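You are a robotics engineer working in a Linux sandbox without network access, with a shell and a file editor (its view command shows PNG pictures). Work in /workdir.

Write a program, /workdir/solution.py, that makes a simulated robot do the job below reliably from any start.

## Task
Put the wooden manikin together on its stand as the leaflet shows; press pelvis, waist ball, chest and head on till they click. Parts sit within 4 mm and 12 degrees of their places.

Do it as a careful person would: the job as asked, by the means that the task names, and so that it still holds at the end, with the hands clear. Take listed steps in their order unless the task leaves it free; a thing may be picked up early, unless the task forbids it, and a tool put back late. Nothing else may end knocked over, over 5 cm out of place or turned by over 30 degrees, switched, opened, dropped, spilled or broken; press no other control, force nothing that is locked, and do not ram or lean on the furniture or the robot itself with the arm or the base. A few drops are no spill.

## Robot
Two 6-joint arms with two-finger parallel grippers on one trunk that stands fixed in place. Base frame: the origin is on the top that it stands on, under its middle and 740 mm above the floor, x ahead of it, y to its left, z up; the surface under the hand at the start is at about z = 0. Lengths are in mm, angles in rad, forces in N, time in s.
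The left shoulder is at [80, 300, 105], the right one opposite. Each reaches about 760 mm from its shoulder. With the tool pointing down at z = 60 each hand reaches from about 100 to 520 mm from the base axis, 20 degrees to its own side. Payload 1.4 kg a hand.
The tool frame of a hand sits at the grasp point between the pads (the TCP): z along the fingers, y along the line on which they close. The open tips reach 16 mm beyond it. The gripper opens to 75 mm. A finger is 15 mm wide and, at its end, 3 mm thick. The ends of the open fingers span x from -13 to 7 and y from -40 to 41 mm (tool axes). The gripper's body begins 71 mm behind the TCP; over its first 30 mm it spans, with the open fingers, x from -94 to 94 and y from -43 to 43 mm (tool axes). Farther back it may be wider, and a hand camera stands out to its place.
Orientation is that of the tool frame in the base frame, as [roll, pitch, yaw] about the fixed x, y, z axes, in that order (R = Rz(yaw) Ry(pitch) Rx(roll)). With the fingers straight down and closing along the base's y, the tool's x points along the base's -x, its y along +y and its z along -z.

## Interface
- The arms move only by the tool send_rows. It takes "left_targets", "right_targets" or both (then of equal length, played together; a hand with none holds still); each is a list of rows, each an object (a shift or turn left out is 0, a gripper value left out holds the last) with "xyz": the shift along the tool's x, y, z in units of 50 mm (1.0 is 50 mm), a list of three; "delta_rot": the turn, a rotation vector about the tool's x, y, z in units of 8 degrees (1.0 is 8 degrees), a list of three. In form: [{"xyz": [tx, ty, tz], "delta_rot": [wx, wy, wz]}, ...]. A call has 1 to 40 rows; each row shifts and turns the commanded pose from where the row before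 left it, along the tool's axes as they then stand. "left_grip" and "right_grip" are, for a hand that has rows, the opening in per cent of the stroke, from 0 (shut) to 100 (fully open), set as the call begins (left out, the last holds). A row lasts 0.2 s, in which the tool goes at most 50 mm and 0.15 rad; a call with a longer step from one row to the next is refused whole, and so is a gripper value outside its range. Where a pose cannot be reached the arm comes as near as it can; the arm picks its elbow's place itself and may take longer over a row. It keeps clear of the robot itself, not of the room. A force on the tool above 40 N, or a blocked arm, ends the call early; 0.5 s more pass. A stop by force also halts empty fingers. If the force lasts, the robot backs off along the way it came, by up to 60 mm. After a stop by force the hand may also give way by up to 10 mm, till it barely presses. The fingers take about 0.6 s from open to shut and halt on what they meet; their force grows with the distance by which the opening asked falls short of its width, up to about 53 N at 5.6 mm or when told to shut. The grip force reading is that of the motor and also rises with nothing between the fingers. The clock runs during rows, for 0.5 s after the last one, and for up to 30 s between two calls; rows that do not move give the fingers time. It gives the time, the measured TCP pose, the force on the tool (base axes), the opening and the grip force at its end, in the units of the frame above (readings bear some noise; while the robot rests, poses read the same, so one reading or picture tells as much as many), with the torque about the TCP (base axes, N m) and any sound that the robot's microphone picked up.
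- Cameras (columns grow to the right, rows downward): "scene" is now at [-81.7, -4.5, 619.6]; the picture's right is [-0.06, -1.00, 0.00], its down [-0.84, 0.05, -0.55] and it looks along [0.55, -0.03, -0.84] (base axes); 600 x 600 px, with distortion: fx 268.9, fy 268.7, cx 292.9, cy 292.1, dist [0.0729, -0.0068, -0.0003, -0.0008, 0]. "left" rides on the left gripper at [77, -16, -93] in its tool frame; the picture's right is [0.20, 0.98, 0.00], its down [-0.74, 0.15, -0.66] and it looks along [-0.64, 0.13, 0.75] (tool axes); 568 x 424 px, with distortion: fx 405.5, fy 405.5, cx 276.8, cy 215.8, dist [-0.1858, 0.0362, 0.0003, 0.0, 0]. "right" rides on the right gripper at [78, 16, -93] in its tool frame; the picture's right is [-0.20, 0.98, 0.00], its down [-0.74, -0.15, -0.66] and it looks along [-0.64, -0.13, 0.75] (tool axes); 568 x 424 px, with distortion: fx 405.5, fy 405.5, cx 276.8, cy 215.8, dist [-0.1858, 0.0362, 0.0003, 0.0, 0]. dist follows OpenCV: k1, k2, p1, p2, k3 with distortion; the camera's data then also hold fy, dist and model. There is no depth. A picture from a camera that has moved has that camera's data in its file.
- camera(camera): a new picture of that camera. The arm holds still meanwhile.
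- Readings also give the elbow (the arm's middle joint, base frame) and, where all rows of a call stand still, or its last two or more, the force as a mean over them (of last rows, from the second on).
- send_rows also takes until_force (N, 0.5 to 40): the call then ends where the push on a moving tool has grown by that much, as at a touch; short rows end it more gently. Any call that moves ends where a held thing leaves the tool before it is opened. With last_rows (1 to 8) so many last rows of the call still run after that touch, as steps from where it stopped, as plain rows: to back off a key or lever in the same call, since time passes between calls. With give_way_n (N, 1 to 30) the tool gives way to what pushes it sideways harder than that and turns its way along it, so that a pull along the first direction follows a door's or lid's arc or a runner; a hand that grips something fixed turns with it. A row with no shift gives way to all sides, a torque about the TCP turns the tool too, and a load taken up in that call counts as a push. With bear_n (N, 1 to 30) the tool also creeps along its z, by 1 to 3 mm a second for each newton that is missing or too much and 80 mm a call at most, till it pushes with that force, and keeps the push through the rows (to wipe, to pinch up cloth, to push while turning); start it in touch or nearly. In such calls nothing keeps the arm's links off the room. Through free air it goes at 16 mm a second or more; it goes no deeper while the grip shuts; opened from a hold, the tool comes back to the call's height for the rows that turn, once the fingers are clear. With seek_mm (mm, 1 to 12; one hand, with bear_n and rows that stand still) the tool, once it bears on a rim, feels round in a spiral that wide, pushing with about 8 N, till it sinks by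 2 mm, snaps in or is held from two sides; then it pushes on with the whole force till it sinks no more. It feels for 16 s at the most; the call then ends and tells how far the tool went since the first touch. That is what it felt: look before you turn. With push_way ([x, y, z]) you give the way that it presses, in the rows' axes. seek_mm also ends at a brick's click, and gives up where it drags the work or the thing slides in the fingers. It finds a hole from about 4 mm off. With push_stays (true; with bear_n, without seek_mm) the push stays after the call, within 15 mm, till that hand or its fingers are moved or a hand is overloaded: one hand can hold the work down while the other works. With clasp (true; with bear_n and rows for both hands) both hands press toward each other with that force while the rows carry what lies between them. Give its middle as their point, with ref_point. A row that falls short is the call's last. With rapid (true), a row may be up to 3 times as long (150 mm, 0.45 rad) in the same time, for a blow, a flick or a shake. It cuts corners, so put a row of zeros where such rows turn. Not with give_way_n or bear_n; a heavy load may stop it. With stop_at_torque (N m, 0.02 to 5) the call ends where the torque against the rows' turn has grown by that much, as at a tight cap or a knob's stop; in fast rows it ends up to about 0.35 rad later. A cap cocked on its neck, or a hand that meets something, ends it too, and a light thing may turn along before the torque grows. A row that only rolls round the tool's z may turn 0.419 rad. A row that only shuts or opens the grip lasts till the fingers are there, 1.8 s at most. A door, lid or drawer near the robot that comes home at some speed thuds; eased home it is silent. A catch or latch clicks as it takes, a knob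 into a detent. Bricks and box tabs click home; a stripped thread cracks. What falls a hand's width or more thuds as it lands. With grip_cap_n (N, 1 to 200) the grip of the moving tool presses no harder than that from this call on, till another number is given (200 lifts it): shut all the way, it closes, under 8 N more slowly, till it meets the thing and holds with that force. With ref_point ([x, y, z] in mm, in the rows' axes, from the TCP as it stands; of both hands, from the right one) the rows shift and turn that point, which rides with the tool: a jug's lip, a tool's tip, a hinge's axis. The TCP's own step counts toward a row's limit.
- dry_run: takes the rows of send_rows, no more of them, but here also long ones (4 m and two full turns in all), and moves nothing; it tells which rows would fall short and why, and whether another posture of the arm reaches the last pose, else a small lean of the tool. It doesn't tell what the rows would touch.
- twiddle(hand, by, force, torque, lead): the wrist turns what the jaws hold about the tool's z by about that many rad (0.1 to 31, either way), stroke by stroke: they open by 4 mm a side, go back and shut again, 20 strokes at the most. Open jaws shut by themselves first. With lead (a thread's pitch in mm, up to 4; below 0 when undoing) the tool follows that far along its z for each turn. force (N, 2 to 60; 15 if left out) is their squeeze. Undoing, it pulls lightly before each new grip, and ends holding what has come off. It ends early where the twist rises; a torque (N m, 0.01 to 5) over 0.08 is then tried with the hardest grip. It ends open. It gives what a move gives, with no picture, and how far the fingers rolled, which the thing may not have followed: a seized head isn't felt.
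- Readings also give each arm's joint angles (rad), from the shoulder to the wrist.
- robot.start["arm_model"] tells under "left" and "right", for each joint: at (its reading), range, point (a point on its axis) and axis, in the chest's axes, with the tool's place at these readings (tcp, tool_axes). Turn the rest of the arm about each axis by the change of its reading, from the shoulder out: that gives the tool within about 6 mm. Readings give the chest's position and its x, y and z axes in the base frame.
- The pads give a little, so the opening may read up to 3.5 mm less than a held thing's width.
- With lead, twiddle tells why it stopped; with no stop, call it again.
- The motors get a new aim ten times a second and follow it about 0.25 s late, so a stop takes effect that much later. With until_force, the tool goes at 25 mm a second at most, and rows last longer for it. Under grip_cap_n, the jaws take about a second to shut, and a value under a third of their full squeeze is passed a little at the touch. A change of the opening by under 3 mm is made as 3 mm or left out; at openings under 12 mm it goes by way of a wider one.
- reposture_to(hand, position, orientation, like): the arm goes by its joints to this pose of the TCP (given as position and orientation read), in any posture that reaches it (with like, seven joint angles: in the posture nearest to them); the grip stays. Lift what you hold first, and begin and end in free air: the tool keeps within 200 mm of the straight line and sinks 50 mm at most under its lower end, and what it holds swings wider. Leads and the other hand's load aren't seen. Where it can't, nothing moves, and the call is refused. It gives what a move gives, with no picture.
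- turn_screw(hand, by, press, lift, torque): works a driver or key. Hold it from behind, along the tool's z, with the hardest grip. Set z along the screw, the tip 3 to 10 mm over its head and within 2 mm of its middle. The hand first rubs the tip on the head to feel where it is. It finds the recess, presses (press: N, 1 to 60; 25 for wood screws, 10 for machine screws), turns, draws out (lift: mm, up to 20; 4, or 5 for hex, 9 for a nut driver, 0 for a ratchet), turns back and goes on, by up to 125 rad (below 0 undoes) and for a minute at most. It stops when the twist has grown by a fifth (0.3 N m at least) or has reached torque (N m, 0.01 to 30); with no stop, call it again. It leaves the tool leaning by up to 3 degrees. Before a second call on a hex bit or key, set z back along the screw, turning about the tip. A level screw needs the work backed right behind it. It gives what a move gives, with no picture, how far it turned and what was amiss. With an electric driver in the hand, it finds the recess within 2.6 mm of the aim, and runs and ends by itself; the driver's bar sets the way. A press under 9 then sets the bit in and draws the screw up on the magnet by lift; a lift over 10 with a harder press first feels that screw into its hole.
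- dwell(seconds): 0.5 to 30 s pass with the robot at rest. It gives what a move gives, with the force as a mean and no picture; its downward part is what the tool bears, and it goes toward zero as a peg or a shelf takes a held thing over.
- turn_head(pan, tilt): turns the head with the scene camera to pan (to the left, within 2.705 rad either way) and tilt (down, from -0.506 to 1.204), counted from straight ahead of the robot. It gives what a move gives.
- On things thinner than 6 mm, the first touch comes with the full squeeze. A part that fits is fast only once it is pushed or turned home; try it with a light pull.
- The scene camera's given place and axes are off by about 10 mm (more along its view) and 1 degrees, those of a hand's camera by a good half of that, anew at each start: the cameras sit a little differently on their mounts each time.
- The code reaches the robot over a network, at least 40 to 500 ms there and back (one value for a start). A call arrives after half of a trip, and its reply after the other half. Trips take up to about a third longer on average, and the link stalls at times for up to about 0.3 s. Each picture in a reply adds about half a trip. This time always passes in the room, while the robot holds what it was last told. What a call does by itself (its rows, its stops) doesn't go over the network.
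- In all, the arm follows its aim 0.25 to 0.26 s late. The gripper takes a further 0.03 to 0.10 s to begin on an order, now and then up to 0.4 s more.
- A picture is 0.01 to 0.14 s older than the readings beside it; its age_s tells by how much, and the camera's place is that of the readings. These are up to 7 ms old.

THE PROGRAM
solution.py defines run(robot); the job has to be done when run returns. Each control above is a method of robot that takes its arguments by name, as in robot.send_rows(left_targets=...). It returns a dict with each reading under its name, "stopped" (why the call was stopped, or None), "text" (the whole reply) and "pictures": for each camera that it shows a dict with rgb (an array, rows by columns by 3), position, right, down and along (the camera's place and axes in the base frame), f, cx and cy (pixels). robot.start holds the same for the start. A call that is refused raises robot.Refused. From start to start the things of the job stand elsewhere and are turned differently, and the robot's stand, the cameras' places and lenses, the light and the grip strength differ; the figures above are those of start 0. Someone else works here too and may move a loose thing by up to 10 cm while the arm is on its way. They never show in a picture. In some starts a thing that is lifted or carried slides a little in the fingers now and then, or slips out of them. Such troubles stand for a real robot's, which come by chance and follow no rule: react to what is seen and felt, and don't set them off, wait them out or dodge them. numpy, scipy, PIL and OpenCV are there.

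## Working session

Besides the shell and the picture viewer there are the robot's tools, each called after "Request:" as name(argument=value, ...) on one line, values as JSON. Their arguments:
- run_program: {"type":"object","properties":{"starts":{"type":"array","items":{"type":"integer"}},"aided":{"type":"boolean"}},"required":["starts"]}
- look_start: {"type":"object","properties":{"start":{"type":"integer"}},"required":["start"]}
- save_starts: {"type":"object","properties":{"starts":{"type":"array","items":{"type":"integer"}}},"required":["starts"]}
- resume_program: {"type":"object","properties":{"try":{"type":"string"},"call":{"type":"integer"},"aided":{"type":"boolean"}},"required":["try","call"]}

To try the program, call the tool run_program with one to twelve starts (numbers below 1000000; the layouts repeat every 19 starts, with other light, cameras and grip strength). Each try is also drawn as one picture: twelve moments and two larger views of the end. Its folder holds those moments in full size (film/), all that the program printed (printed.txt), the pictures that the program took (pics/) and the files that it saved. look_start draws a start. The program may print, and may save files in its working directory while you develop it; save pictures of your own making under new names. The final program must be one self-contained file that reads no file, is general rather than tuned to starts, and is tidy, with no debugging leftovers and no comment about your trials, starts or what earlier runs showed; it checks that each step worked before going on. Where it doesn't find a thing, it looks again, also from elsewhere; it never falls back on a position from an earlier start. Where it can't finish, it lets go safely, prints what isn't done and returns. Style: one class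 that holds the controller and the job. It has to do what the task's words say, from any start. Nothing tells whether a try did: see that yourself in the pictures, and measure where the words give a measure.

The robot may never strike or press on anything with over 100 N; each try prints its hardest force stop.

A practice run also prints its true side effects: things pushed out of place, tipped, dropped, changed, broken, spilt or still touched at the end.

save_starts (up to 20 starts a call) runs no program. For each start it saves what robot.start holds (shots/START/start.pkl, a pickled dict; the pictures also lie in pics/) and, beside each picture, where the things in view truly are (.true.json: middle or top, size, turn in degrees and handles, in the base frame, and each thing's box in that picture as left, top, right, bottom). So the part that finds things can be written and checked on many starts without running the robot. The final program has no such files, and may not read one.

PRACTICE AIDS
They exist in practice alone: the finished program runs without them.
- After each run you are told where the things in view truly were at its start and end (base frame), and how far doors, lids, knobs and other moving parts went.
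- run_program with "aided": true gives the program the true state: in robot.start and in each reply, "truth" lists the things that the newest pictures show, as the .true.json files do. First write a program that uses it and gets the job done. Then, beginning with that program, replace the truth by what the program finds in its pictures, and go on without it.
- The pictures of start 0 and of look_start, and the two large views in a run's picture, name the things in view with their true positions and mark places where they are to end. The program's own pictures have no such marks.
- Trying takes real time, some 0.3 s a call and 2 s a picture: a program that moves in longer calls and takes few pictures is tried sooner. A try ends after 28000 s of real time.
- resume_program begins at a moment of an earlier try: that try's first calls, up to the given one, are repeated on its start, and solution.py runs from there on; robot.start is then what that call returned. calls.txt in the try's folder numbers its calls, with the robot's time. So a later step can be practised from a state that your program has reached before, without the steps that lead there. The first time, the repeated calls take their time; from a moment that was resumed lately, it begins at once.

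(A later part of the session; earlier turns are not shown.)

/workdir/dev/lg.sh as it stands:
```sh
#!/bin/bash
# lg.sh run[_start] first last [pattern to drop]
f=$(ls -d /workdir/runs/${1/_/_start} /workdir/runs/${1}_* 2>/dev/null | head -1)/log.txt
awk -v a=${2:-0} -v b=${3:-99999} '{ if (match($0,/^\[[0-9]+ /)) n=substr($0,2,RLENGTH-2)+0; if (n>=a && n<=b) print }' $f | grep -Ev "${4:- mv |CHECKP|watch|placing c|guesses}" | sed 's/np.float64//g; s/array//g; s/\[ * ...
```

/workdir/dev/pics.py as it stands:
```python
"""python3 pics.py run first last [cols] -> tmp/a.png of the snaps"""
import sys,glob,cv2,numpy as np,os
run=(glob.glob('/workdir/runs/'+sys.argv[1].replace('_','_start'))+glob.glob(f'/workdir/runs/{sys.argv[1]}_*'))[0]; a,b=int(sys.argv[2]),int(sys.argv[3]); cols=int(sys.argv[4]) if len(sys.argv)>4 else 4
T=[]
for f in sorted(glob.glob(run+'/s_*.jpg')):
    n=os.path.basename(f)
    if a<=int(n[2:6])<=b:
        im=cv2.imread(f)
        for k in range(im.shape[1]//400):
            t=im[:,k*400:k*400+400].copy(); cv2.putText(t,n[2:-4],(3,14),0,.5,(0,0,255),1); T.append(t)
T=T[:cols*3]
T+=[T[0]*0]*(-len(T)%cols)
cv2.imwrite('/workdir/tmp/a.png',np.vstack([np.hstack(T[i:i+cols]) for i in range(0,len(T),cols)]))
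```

View /workdir/tmp/a.png

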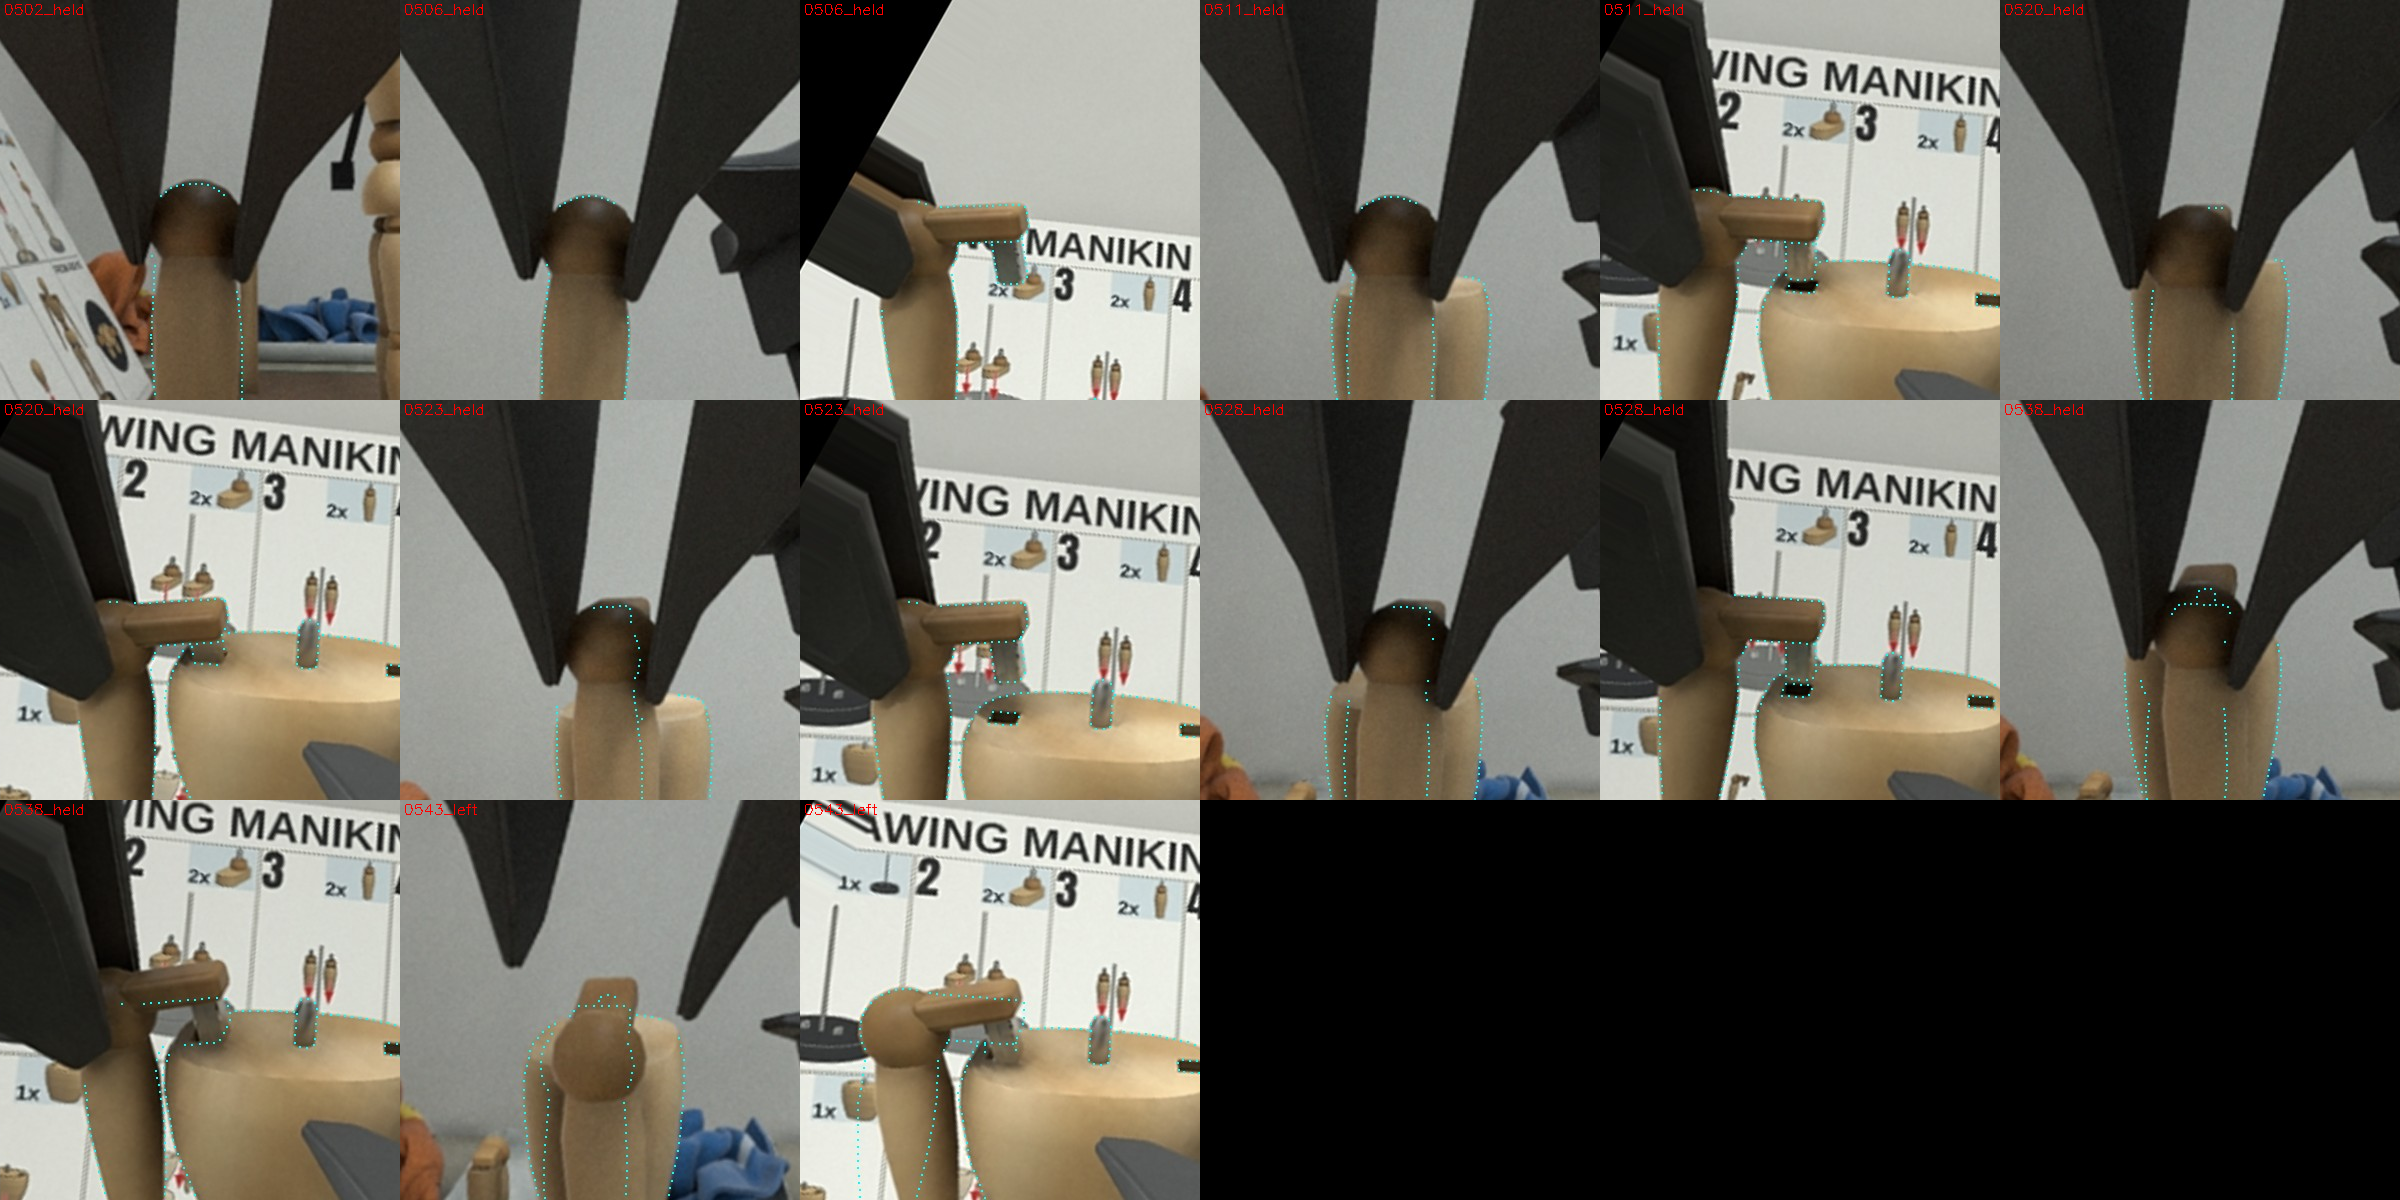

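```bash
cd /workdir/dev; W=170 ./lg.sh 039_54 456 492 | cut -c1-130;  W=170 ./lg.sh 039_54 511 520 "down|in hand|guess"
```

```text
[456 1314s] close 0.81 205 [0.11 -0.72 -0.27 0.27 -0.35 0.03] [-0.25 -1.42 -1.28]
[459 1318s] in hand [-0.12 0.51 0.62 0.5 -0.07 0.06] 0.77 187
[463 1339s] in hand [0.31 0.69 0.86 0.74 -0.52 0.99] 0.38 251 ((0.69), 98, ([0.2, -0.1, -0.1, -0. , -0. , -0.1]))
[463 1339s] miss [0.2 -3.97 -29.53 -1.94 -0.18 -1.05]
[468 1347s] in hand [0.11 0.01 -0.35 0.13 -0.45 1.08] 0.34 243 ((0.72), 165, ([0.7, -0.3, -0. , -0. , 0. , 0. ]))
[468 1347s] miss [1.13 -1.76 2.42 -1.05 0.3 -1.25]
[472 1351s] in hand [-0.24 0.11 0.03 0.18 0.04 0.98] 0.36 256 ((0.69), 162, ([0.1, -0.4, 0.1, -0. , -0. , 0. ]))
[472 1351s] miss [0.42 -0.5 -0.19 -1.28 -0.33 -0.91]
[473 1352s] down [-0.45 0.7 14.3 ] 0
[474 1354s] down [-0.42 0.76 11.5 ] 0
[475 1355s] down [0.05 0.32 10.27] 0
[476 1357s] down [0.17 0.29 8.27] 0
[477 1359s] down [0.43 -0.36 8.2 ] 1
[478 1362s] down [0.41 -0.38 4.74] 0
[479 1365s] down [0.37 -0.38 0.74] 0
[481 1367s] in hand [0.02 0.18 0.31 0.38 -0.92 0.91] 0.3 204 ((0.64), 153, ([-0.4, 0. , -0.3, -0. , 0. , -0.2]))
[481 1367s] seated [0.62 -0.41 1.1 ]
[482 1371s] press [0. 0. 0.] [0.3 0.02 1.06] [0.13, -2.65, 1.35] False
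[483 1375s] press [0.15 0.01 4. ] [0.44 -0.39 1.17] [-0.28, 1.08, 3.88] False
[484 1378s] press [0.22 -0.2 7. ] [0.09 -0.51 1.72] [-0.49, 3.01, 5.36] False
[485 1382s] press [0.04 -0.26 10. ] [0.4 -0.65 2.18] [-0.62, -2.52, 10.92] False
[486 1385s] press [0.2 -0.33 13. ] [-0.2 -0.18 0.85] [-1.18, 1.73, 11.96] True
[492 1394s] LEFT chest [-0.04 0.11 0.27 0.33 -0.04 0.84] 0.52 218 True
[492 1396s] seats []
[492 1403s] PLAN arm left fit 9 2.24 [423.11 147.23 144.56] 18.6 [-0.83 27.17 3.86] [0.1 -0.8 -0.6]
[511 1440s] miss [-0.99 -0.48 1.63 0.32 -0.21 -1.04]
[512 1444s] mv l 5 at [336.4 -34.1 285.4] lag [0.5 2.1 -0.6] F [1.5, 1.5, 0.0] gap 17.0 30.9 
[513 1447s] mv l 5 at [336.1 -33.9 284.8] lag [1.2 2.2 1.9] F [3.0, 0.0, 3.9] gap 17.0 31.6 
[514 1452s] mv l 8 at [335.2 -33.7 280.1] lag [1.1 2.4 5.4] F [1.7, 0.9, 2.9] gap 17.0 30.3 
[515 1456s] mv l 5 at [335.1 -33.7 279.7] lag [1.3 2.6 8.7] F [2.1, -0.1, 4.9] gap 17.0 31.0 
[516 1460s] mv l 8 at [335.1 -33.6 279.2] lag [1.7 2.9 11.8] F [1.2, 0.3, 3.7] gap 17.0 31.3 
[517 1466s] mv l 10 at [335. -33.5 278.3] lag [1.7 3. 14.1] F [-1.1, 2.7, 2.6] gap 16.8 31.0 
[518 1472s] mv l 13 at [334.9 -33.7 278.2] lag [1.8 3. 17. ] F [1.0, 2.2, 6.2] gap 16.8 31.0 
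[520 1476s] seated [0.69 1.14 5.57]
```

```bash
cd /workdir/dev; grep -E "recheck stand|figure|seats \[\(" ../runs/039_start54/log.txt | tr -s ' '| cut -c1-150 | head; python3 pics.py 039_54 463 492 4; python3 -c "
import cv2; a=cv2.imread('/workdir/tmp/a.png'); cv2.imwrite('/workdir/tmp/a.png',a[:400])"; for r in 039_start44 037_start46 037_start56 039_start41; do sed -n '/PLAN chest.*fit/,/LEFT chest/p' ../runs/$r/log.txt | grep -E "PLAN|in hand" | tr -s ' ' | cut -c1-100; done
```

```text
[555 1572s] recheck stand [0.3 2.12 0.44 0.05 0.22 0.34] 0.71 1633
[575 1612s] recheck stand [-0.27 0.39 0.05 -0.04 0.23 -0.3 ] 0.77 1155
[610 1697s] recheck stand [ 0.7 -0.54 0.12 -0.08 0.09 0.12] 0.69 1498
[645 1787s] recheck stand [-0.38 0.22 -0.24 0.03 0.17 0.11] 0.74 1599
[678 1873s] recheck stand [ 0.1 -0.01 0.34 -0.01 0.11 0.04] 0.73 1613
[711 1951s] recheck stand [-0.1 0.01 -0.46 -0.08 0.19 -0.26] 0.73 990
[711 1951s] seats [('right thigh', 24, 0.13), ('pelvis', 53, 0.25)]
[749 2062s] recheck stand [ 0.19 0.15 0.45 -0.06 0.17 0.24] 0.62 1723
[749 2062s] seats [('chest', 105, 0.11)]
[762 2105s] recheck stand [-0.19 -0.12 0.21 0.07 0.15 -0.13] 0.7 1737
[349 942s] PLAN chest left fit 15 0.33 [134.08 -16.05 17.28] 62.6 [-0.95 0. 42.31] [ 0.95 0. -0.31]
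[359 953s] in hand [-0.28 -0.32 0.17 0.43 0.08 0.15] 0.78 179
[363 968s] in hand [ 0.75 0.08 1.53 0.08 -2.76 2.08] 0.46 248 (np.float64(0.61), 73, array([-0.6, 1.
[368 974s] in hand [-0.12 -0.01 -0.27 -0.09 -0.29 0.72] 0.41 244 (np.float64(0.55), 139, array([ 0.1
[376 990s] in hand [ 0.41 -0.09 -0.89 0.35 2.42 -3.06] 0.45 232 (np.float64(0.52), 134, array([ 0.4,
[409 1353s] PLAN chest left fit 15 0.03 [194.02 187.94 30.43] 38.8 [ 0. 0.95 39.31] [-0. -0.95 -0.31
[419 1372s] in hand [ 0.9 -0.08 0.62 -0.93 2.73 1.05] 0.59 135
[424 1395s] in hand [-1.28 -0.15 0.62 -0.44 1.97 1.82] 0.51 215 (np.float64(0.64), 432, array([-0.7,
[429 1401s] in hand [-0.18 0. -0.15 0.04 0.24 0.2 ] 0.54 220 (np.float64(0.65), 444, array([ 0.6, 0.
[435 1413s] in hand [-0.47 0.4 -0.57 0.23 0.46 0.95] 0.54 195 (np.float64(0.65), 417, array([-1. , -
[422 1558s] PLAN chest left fit 15 0.07 [294.87 147.11 29.4 ] 38.8 [ 0. 0.95 39.31] [-0. -0.95 -0.31
[433 1577s] in hand [-0.76 0.6 0.19 -0.41 0.35 0.35] 0.65 173
[438 1595s] in hand [-0.61 0.87 1.5 3.81 1.67 -1.32] 0.44 242 (np.float64(0.71), 233, array([-0.7, -
[443 1604s] in hand [-0.21 -0.04 -0.28 0.13 -0.13 -0.18] 0.49 229 (np.float64(0.71), 284, array([-0.
[452 1636s] in hand [-0.28 0.16 0.08 0.39 0.27 -0.08] 0.52 211 (np.float64(0.72), 270, array([-0.2, 
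[410 1131s] PLAN chest right fit 15 2.31 [393.05 -3.43 24.89] 62.6 [-4.97 0. 41.48] [0.99 0. 0.1 ]
[421 1148s] in hand [ 0.12 -0.3 0.75 -0.29 0.09 1.41] 0.75 177
[425 1161s] in hand [ 0.6 -0.27 0.2 0.19 -0.78 -0.65] 0.63 247 (np.float64(0.69), 96, array([ 0.1, 0
[430 1165s] in hand [-0.14 0.17 -0.04 -0.02 -0.08 0.06] 0.65 231 (np.float64(0.7), 166, array([ 0.3,
[436 1175s] in hand [-0.24 -0.29 -0.03 -0.3 0.35 -0.63] 0.57 198 (np.float64(0.61), 168, array([-0.1
```

View /workdir/tmp/a.png

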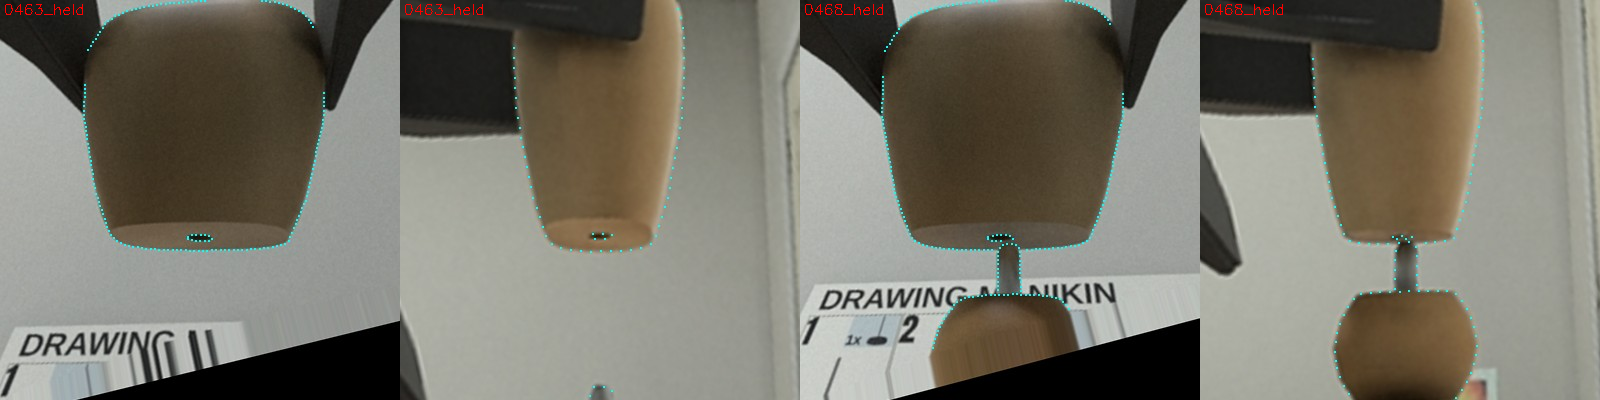

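```bash
cd /workdir/dev; sed -n '/^def visible_edges/,/^def /p;/^def measure_edges/,/^def /p' src/40_edges.py | head -80; grep -n "EDGE_SPACING =\|EDGE_SPACING," src/*.py
```

```text
def visible_edges(view, thing, screens, spacing=EDGE_SPACING):
    """The points of a thing's outline that the view shows, in the thing's frame."""
    camera = inverse(thing.pose) @ view.pose
    pieces = thing.kind.pieces
    outlines = [outline(camera, piece, spacing) for piece in pieces]
    points, normals = (np.concatenate(parts) for parts in zip(*outlines))
    piece_of = np.repeat(np.arange(len(pieces)), [len(part) for part, _ in outlines])
    world = carry(thing.pose, points)
    seen = look_up(view.usable, project(view.pose, world)[0]) > 0.99 if len(points) else np.zeros(0, bool)
    if seen.any():
        for k, piece in enumerate(pieces):
            others = seen & (piece_of != k)
            seen[others] = ~hidden_by(piece, camera[:3, 3], points[others], 0.0)
        eye, middle = view.pose[:3, 3], carry(thing.pose, thing.kind.middle)
        along = np.clip((screens.middles - eye) @ (middle - eye) / np.sum((middle - eye) ** 2), 0, 1)
        aside = np.linalg.norm(eye + along[:, None] * (middle - eye) - screens.middles, axis=1)
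        for k in np.nonzero(aside < screens.radii + thing.kind.radius)[0]:
            piece, back, margin, owner = screens.rows[k]
            if owner is not thing:
                seen[seen] = ~hidden_by(piece, carry(back, eye), carry(back, world[seen]), margin)
    points, normals, piece_of = points[seen], normals[seen], piece_of[seen]
    inner = np.zeros(len(points), bool)
    for k, piece in enumerate(pieces):
        if piece.stuff == "wood":
            inner[piece_of != k] |= hidden_by(piece, camera[:3, 3], 2 * points[piece_of != k] - camera[:3, 3], 0.3)
    wooden = thing.kind.wooden[piece_of]
    keep = ~(inner & wooden)
    return Record(points=points[keep], normals=normals[keep], piece=piece_of[keep], wooden=wooden[keep])


def gather_screens(rows):
def measure_edges(view, thing, edge, reach):
    """Matches an outline's points. Gives how their misses change with nudges of the thing and of the view."""
    world = carry(thing.pose, edge.points)
    edge.miss, edge.sure = match_edges(view, project(view.pose, world)[0], edge.normals, edge.wooden, reach)
    way = (edge.normals[:, None] @ pixel_change(view.pose, world))[:, 0]
    return np.c_[way, np.cross(world - thing.pose[:3, 3], way), -way, -np.cross(world - view.pose[:3, 3], way)]


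# ---------------------------------------------------------------- colours and volumes

VOXEL = 3.0
# Planes that bound the wood's colour in (log red/green, log green/blue, log brightness).
WOOD_BOUNDS = np.array([[-3, 63, 6, -10.2], [-70, 94, 4.6, -6.1], [40, 18, 1.4, -2.4], [-55, 26, -0.8, 9.6]], np.float32)


def white_of(views):
src/40_edges.py:5:EDGE_SPACING = 4.0
src/60_seeing.py:80:                    edges[i, j] = visible_edges(view, thing, screens[i], max(EDGE_SPACING, reach))
```

```bash
cd /workdir/dev && wc -l src/*.py && cat src/80_handling.py
```

```text
    96 src/00_head.py
   140 src/10_arm.py
   145 src/20_solids.py
   235 src/25_kinds.py
   112 src/30_pictures.py
   184 src/40_edges.py
   285 src/50_core.py
   349 src/60_seeing.py
   257 src/70_planning.py
   256 src/80_handling.py
   118 src/90_job.py
  2177 total

    # ------------------------------------------------------------ picking up and putting down

    def views_of(self, thing, hand):
        """A view from a hand, and one from the other hand if that holds the thing."""
        return [self.shoot(hand)] + ([self.shoot(OTHER[hand], LOOSE_VIEW)] if self.arms[OTHER[hand]].held is thing else [])

    def close_on(self, plan):
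        """Looks at a thing from close by and shuts the fingers on it. Gives False if it is not where the plan has it."""
        hand, thing, arm = plan.hand, plan.thing, self.arms[plan.hand]
        planned, gap = thing.pose, opening(plan.width, plan.manner)
        arm.tried.append(self.joints_for(hand, planned @ plan.grasp))
        self.grip(hand, gap)
        self.travel(hand, self.joints_for(hand, self.standing_off(hand, planned @ plan.grasp, plan.manner)), rest=3)
        self.recheck(self.views_of(thing, hand), thing)
        if thing.pose is None or np.linalg.norm(deviation(thing.pose, planned)[:3]) > 5:
            return False
        thing.pose = nearest_spin(thing.kind, thing.pose, planned)
        self.glide(hand, thing.pose @ plan.grasp @ shift(UP * -plan.manner.standoff * 0.45))
        self.settle(hand, thing.pose @ plan.grasp, 1.6, step=6)
        self.look_closely(plan)
        tool = thing.pose @ plan.grasp
        self.grip(hand, 0, grip_cap_n=GRIP_FORCE)
        if not max(plan.width - 4.5, EMPTY_GAP) < self.gap(hand) < plan.width + 3:
            self.grip(hand, max(gap, LEAST_GAP))
            self.glide(hand, self.standing_off(hand, tool, plan.manner))
            if not self.holder(thing):
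                self.lose(thing)
            raise Setback(f"the fingers missed the {thing.kind.name}")
        arm.held, arm.width, arm.purpose = thing, self.gap(hand), plan.purpose
        arm.grasp = inverse(self.tool(hand)) @ thing.pose
        arm.grasp[1, 3] = inverse(plan.grasp)[1, 3]
        return True

    def look_closely(self, plan):
        """Sees the thing between the open fingers, and shifts the hand if they are not round the right place."""
        hand, thing, before = plan.hand, plan.thing, plan.thing.pose
        views = self.views_of(thing, hand)
        self.refit(views, [expect(thing, (1.0, 1.0, 0.03, 0.05), before)], [before])
        thing.pose = nearest_spin(thing.kind, thing.pose, before) if thing.support > FOUND else before
        log('  close',thing.support,thing.seen,deviation(thing.pose,before)*[1,1,1,57,57,57],deviation(thing.pose@plan.grasp,self.tool(hand))[:3]); self.snap('close',views,[thing],carry(self.tool(hand),UP*0),40)  #D
        if np.linalg.norm(deviation(thing.pose @ plan.grasp, before @ plan.grasp)[:3]) > 1.5:
            self.settle(hand, thing.pose @ plan.grasp, 1.6, step=6)

    def draw_off(self, hand, rise):
        """Raises the held part. Where it binds on its peg or in its socket, it is eased back and rocked as it rises."""
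        arm, tool = self.arms[hand], self.tool(hand)
        start, part = arm.aim, arm.held
        for sway in (0, 0.02, 0.03, 0.04, 0.05, 0.06):
            shares = np.linspace(0, 1, 21 if sway else 5)[1:, None]
            leans = sway * np.sin(shares * (26, 18, 22) + self.chance.uniform(0, 7, 3)) * (1 - shares ** 4)
            self.send(hand, [nudge(start, step) for step in np.c_[shares * UP * rise, leans]], 2)
            log('  drawn',deviation(self.tool(hand),tool)*[1,1,1,57,57,57])  #D
            if self.tool(hand)[2, 3] > tool[2, 3] + rise - 10:
                return
            self.send(hand, [start], 1)
            self.ease(hand, -UP, 2.0)
        self.let_go(hand, LEAVING)
        raise Setback(f"the {part.kind.name} does not come off")

    def pick(self, plan):
        """Takes a loose part up and sees how it lies in the fingers. One that is not as expected is to be put down."""
        hand, part, manner = plan.hand, plan.thing, plan.manner
        if not self.close_on(plan):
            return
        raised, part.haunt = shift(UP * manner.rise) @ part.pose @ plan.grasp, part.pose
        if not self.on_table(part):
            self.draw_off(hand, PRISING.rise)
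        self.glide(hand, raised, step=6, rest=2)
        if manner.back:
            self.glide(hand, raised @ shift(UP * -manner.back), step=6, rest=2)
        self.follow_load(hand, [self.shoot(hand)])
        if part.seen > 40 and part.support < DOUBTFUL:
            self.arms[hand].purpose = "put down"

    def hand_over(self, plan):
        """Holds a part out to the other hand, and lets go once that has it."""
        giver, taker = plan.hand, plan.then.hand
        self.travel(giver, plan.joints, rest=2)
        self.follow_load(giver, [self.shoot(giver)])
        plan.thing.pose = self.tool(giver) @ self.arms[giver].grasp
        slid = deviation(plan.thing.pose @ plan.then.grasp, self.tool(giver) @ inverse(plan.grasp) @ plan.then.grasp)
        if np.linalg.norm(slid * (1, 1, 1, 25, 25, 25)) < 3 and self.close_on(plan.then):
            self.let_go(giver, MEETING)
            self.follow_load(taker, [self.shoot(taker), self.shoot(giver, LOOSE_VIEW)])

    def follow_load(self, hand, views, others=(), thorough=True):
        """Finds how the held part lies in the fingers, in which it may have turned or slid."""
        arm, tool = self.arms[hand], self.tool(hand)
        pads = tool @ make_pose(about(0, np.pi / 2), UP * 5)
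        part = expect(arm.held, (2, 1, 0.04, 0.12), tool @ arm.grasp, pads)
        turned = pads @ make_pose(about(2, [0, 0.17, -0.17, 0.35, -0.35])) @ inverse(pads) @ part.pose
        guesses = [*turned, *shift(np.outer([-5, -10, -15], UP)) @ part.pose]
        self.refit(views, [part, *others], guesses if thorough else guesses[:1])
        log('  in hand',deviation(part.pose,tool@arm.grasp)*[1,1,1,57,57,57],part.support,part.seen,*[(t.support.round(2),t.seen,(deviation(t.pose,t.prior)*[1,1,1,57,57,57]).round(1)) for t in others]); self.snap('held',views,[part,*others],carry(part.pose,UP*8),None if part.kind is not ARM else 45)  #D
        if part.support > STILL_THERE:
            arm.grasp = inverse(tool) @ part.pose

    def find_load(self, hand):
        """Finds how a part hangs that has slid through the fingers till they caught a thinner place of it."""
        arm, tool = self.arms[hand], self.tool(hand)
        part, points = arm.held, arm.held.kind.skin
        arm.width, arm.purpose = self.gap(hand), "put down"
        layers = [points[np.abs(points[:, 2] - height) <= 2.5] @ arm.grasp[:3, :3].T for height in np.unique(5 * np.round(points[:, 2] / 5))]
        layers.sort(key=lambda layer: abs(np.ptp(layer[:, 1]) - arm.width - 1))
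        guesses = [tool @ make_pose(about(1, swing), UP * depth) @ make_pose(arm.grasp[:3, :3], -layer.mean(0))
                   for layer, swing, depth in product(layers[:3], sorted(np.linspace(-1.5, 1.5, 11), key=abs), (11, 3))]
        views = [self.shoot(hand)]
        self.refit(views, [expect(part, (3, 3, 0.15, 0.15))], guesses)
        log('  hanging',part.support,part.seen,(inverse(tool)@part.pose)[:3].ravel()); self.snap('hang',views,[part])  #D
        arm.grasp = inverse(tool) @ (part.pose if part.support > DOUBTFUL else guesses[0])

    def let_go(self, hand, manner):
        """Takes the push off, opens the fingers and draws the hand back."""
        arm, tool = self.arms[hand], self.tool(hand)
        part, arm.trim = arm.held, UP * arm.trim[2].clip(0, 4)
        self.glide(hand, tool, step=6)
        part.pose, arm.held = self.tool(hand) @ arm.grasp, None
        self.grip(hand, max(opening(self.gap(hand) + 1.5, manner), LEAST_GAP))
        self.glide(hand, self.standing_off(hand, shift(UP * 4) @ tool, manner), step=7, rest=2)

    def put_down(self, hand, pose):
        """Sets the held part down on the table and looks how it has come to rest."""
        arm = self.arms[hand]
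        part = arm.held
        self.travel(hand, self.joints_for(hand, shift(UP * LIFT) @ pose @ inverse(arm.grasp)), rest=2)
        self.follow_load(hand, [self.shoot(hand)])
        self.settle(hand, shift(UP * 5) @ pose @ inverse(arm.grasp), 2.0, step=6)
        self.ease(hand, -UP * ((self.tool(hand) @ arm.grasp - pose)[2, 3] + 4))
        self.let_go(hand, LEAVING)
        pose = upright(pose, self.floor(pose[:3, 3])) if pose[2, 2] > 0.9 else pose
        part.pose, part.stopovers = make_pose(pose[:3, :3], (*part.pose[:2, 3], pose[2, 3])), part.stopovers + 1
        self.recheck([self.shoot(hand)], part)

    # ------------------------------------------------------------ fitting a part

    def both_views(self, hand):
        """A view from the working hand and one from the watching hand."""
        expect(self.figure, (1.5, 0.8, 0.004, 0.015), upright(self.figure.pose, BOARD_TOP))
        return [self.shoot(hand), self.shoot(OTHER[hand], LOOSE_VIEW)]

    def line_up(self, hand, seat):
        """Brings the held part to just over its peg, going by both cameras."""
        arm = self.arms[hand]
        for attempt in range(5):
            self.follow_load(hand, self.both_views(hand), [self.figure], thorough=attempt < 2)
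            if self.figure.support < STILL_THERE / 2:
                self.lose(self.figure)
                raise Setback("the stand is not where it was")
            pose = self.tool(hand) @ arm.grasp
            goal = shift(UP * (seat.lead + HOVER)) @ nearest_spin(seat.kind, self.seat_pose(seat), pose)
            miss = deviation(goal, pose)
            log('  miss',miss*[1,1,1,57,57,57])  #D
            if attempt and np.linalg.norm(miss * (1, 1, 0.3, 35, 35, 30)) < 1.5 + 0.2 * attempt:
                return
            self.settle(hand, goal @ inverse(arm.grasp), 1.0, step=4)

    def offset(self, hand, seat):
        """Where the held part is from its seat."""
        return (self.tool(hand) @ self.arms[hand].grasp - self.seat_pose(seat))[:3, 3]

    def is_on(self, hand, seat):
        return self.offset(hand, seat)[2] < max(seat.lead / 2, seat.kind.tight + 1.2)

    def feel_down(self, hand, seat):
        """Lowers the held part in steps that keep it over its seat, stirring where it sticks. Gives whether it went on."""
        offset, stalls = self.offset(hand, seat), 0
        for _ in range(14):
            entered = offset[2] < seat.lead - 3
            if offset[2] < max(seat.kind.tight, 1.0) or stalls > 3:
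                break
            depth = max(offset[2] + 0.5, 3) if entered else 1.5 if stalls else 3.0
            self.ease(hand, np.r_[np.clip(-0.7 * offset[:2], -1.5, 1.5), -depth], 1.2 + 0.6 * stalls)
            before, offset = offset, self.offset(hand, seat)
            stalls = stalls + 1 if before[2] - offset[2] < 0.8 and offset[2] < seat.lead + 1 else 0
            log('  down',offset,stalls)  #D
        return self.is_on(hand, seat)

    def insert(self, hand, seat):
        """Lets the held part down over its peg, lifting it and lining it up anew as long as it stays on the tip."""
        for _ in range(6):
            self.line_up(hand, seat)
            above = self.arms[hand].aim
            if self.feel_down(hand, seat):
                self.follow_load(hand, self.both_views(hand), [self.figure])
                log('  seated',self.offset(hand, seat))  #D
                if self.is_on(hand, seat):
                    return
            self.ease(hand, deviation(shift(UP * 6) @ above, self.arms[hand].aim)[:3])
        self.arms[hand].purpose = "put down"
        raise Setback(f"the {seat.name} does not go on")

    def press(self, hand, seat):
        """Pushes the held part straight down, harder and harder, till it clicks.

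        The joints are springs, so each is commanded past its place by what its share of the push takes.
        """
        arm, start = self.arms[hand], self.offset(hand, seat)
        resting_joints, trim = solve_joints(hand, arm.aim), arm.trim
        ways, points = joint_axes(hand, self.links(hand, self.joints(hand)))
        levers = np.cross(ways, self.seat_pose(seat)[:3, 3] - points)
        unread = JOINT_SAG[:, None] / 1000 * levers
        give, push = levers / JOINT_STIFFNESS[:, None] + unread, np.zeros(3)
        self.grip(hand, 0, grip_cap_n=200)
        for force in PRESS_FORCES:
            slip = self.offset(hand, seat) + levers.T @ unread @ push - start * (1, 1, 0)
            log('  press',push,slip,self.reading.get(hand+'_mean force'),self.clicked)  #D
            if self.clicked or np.linalg.norm(slip[:2]) > 5 or slip[2] < -8:
                break
            push = np.r_[0.5 * slip[:2], force]
            self.follow(hand, [resting_joints - give @ push], step=6, rest=2)
        self.follow(hand, [resting_joints], step=12, rest=1)
        arm.trim = trim

    def fit_part(self, hand, seat, goal):
        """Puts the held part on its seat while the other hand's camera watches."""
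        arm, watcher = self.arms[hand], OTHER[hand]
        part, tool = arm.held, goal @ inverse(arm.grasp)
        over = self.joints_for(hand, shift(np.outer(FITTING.rise + np.arange(0, 25, 4), UP)) @ tool)
        roomy = (joint_room(over) > 0.08) & (self.clearance(hand, np.nan_to_num(over), self.gap(hand), self.obstacles()) > 3)
        stages = [over[np.nonzero(roomy)[0].max(initial=0)], *self.joints_for(hand, np.array([tool, self.standing_off(hand, tool, FITTING)]))]
        self.grip(watcher, OPEN_GAP)
        posts = self.plan_watching(watcher, goal[:3, 3] + UP * seat.lead, stages, 0.3 if part.kind is ARM else 0.05)
        self.travel(hand, stages[0], rest=1)
        for joints in posts[:20:4]:
            path = self.find_path(watcher, self.joints(watcher), joints)
            if path:
                self.follow(watcher, path, rest=3)
                break
        self.clicked = False
        self.insert(hand, seat)
        for _ in range(3):
            if part.kind.tight and not self.clicked:
                self.press(hand, seat)
        self.let_go(hand, FITTING)
        self.confirm(hand, seat, part)

    def confirm(self, hand, seat, part):
        """Looks whether a part that was let go sits on its seat. If so, it belongs to the figure from now on."""
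        pose = nearest_spin(part.kind, self.seat_pose(seat), part.pose)
        views = self.both_views(hand)
        expect(part, (0.5, 1.0, 0.015, 0.1), pose)
        self.refit(views, [part, self.figure], shift(np.outer([0, 4, 8], UP)) @ pose)
        miss = deviation(nearest_spin(part.kind, part.pose, self.seat_pose(seat)), self.seat_pose(seat))
        log('LEFT',seat.name,miss*[1,1,1,57,57,57],part.support,part.seen,self.clicked); self.snap('left',views,[part,self.figure],carry(part.pose,UP*8),45)  #D
        if part.support < STILL_THERE and not self.clicked:
            part.pose = pose
            self.lose(part)
        elif self.clicked or np.linalg.norm(miss[:2]) < 3 and miss[2] < 2.2 + part.kind.tight and np.linalg.norm(miss[3:]) < 0.15:
            seat.pose, seat.fast = seat_on_stand(seat), self.clicked or not part.kind.tight
            self.things.remove(part)
            self.figure.kind = figure_kind(self.seats)
            if self.emptied_seats(views):
                self.clues.append(self.figure.pose[:3, 3])
            for arm in self.arms.values():
                arm.tried, arm.barred = [], []
```

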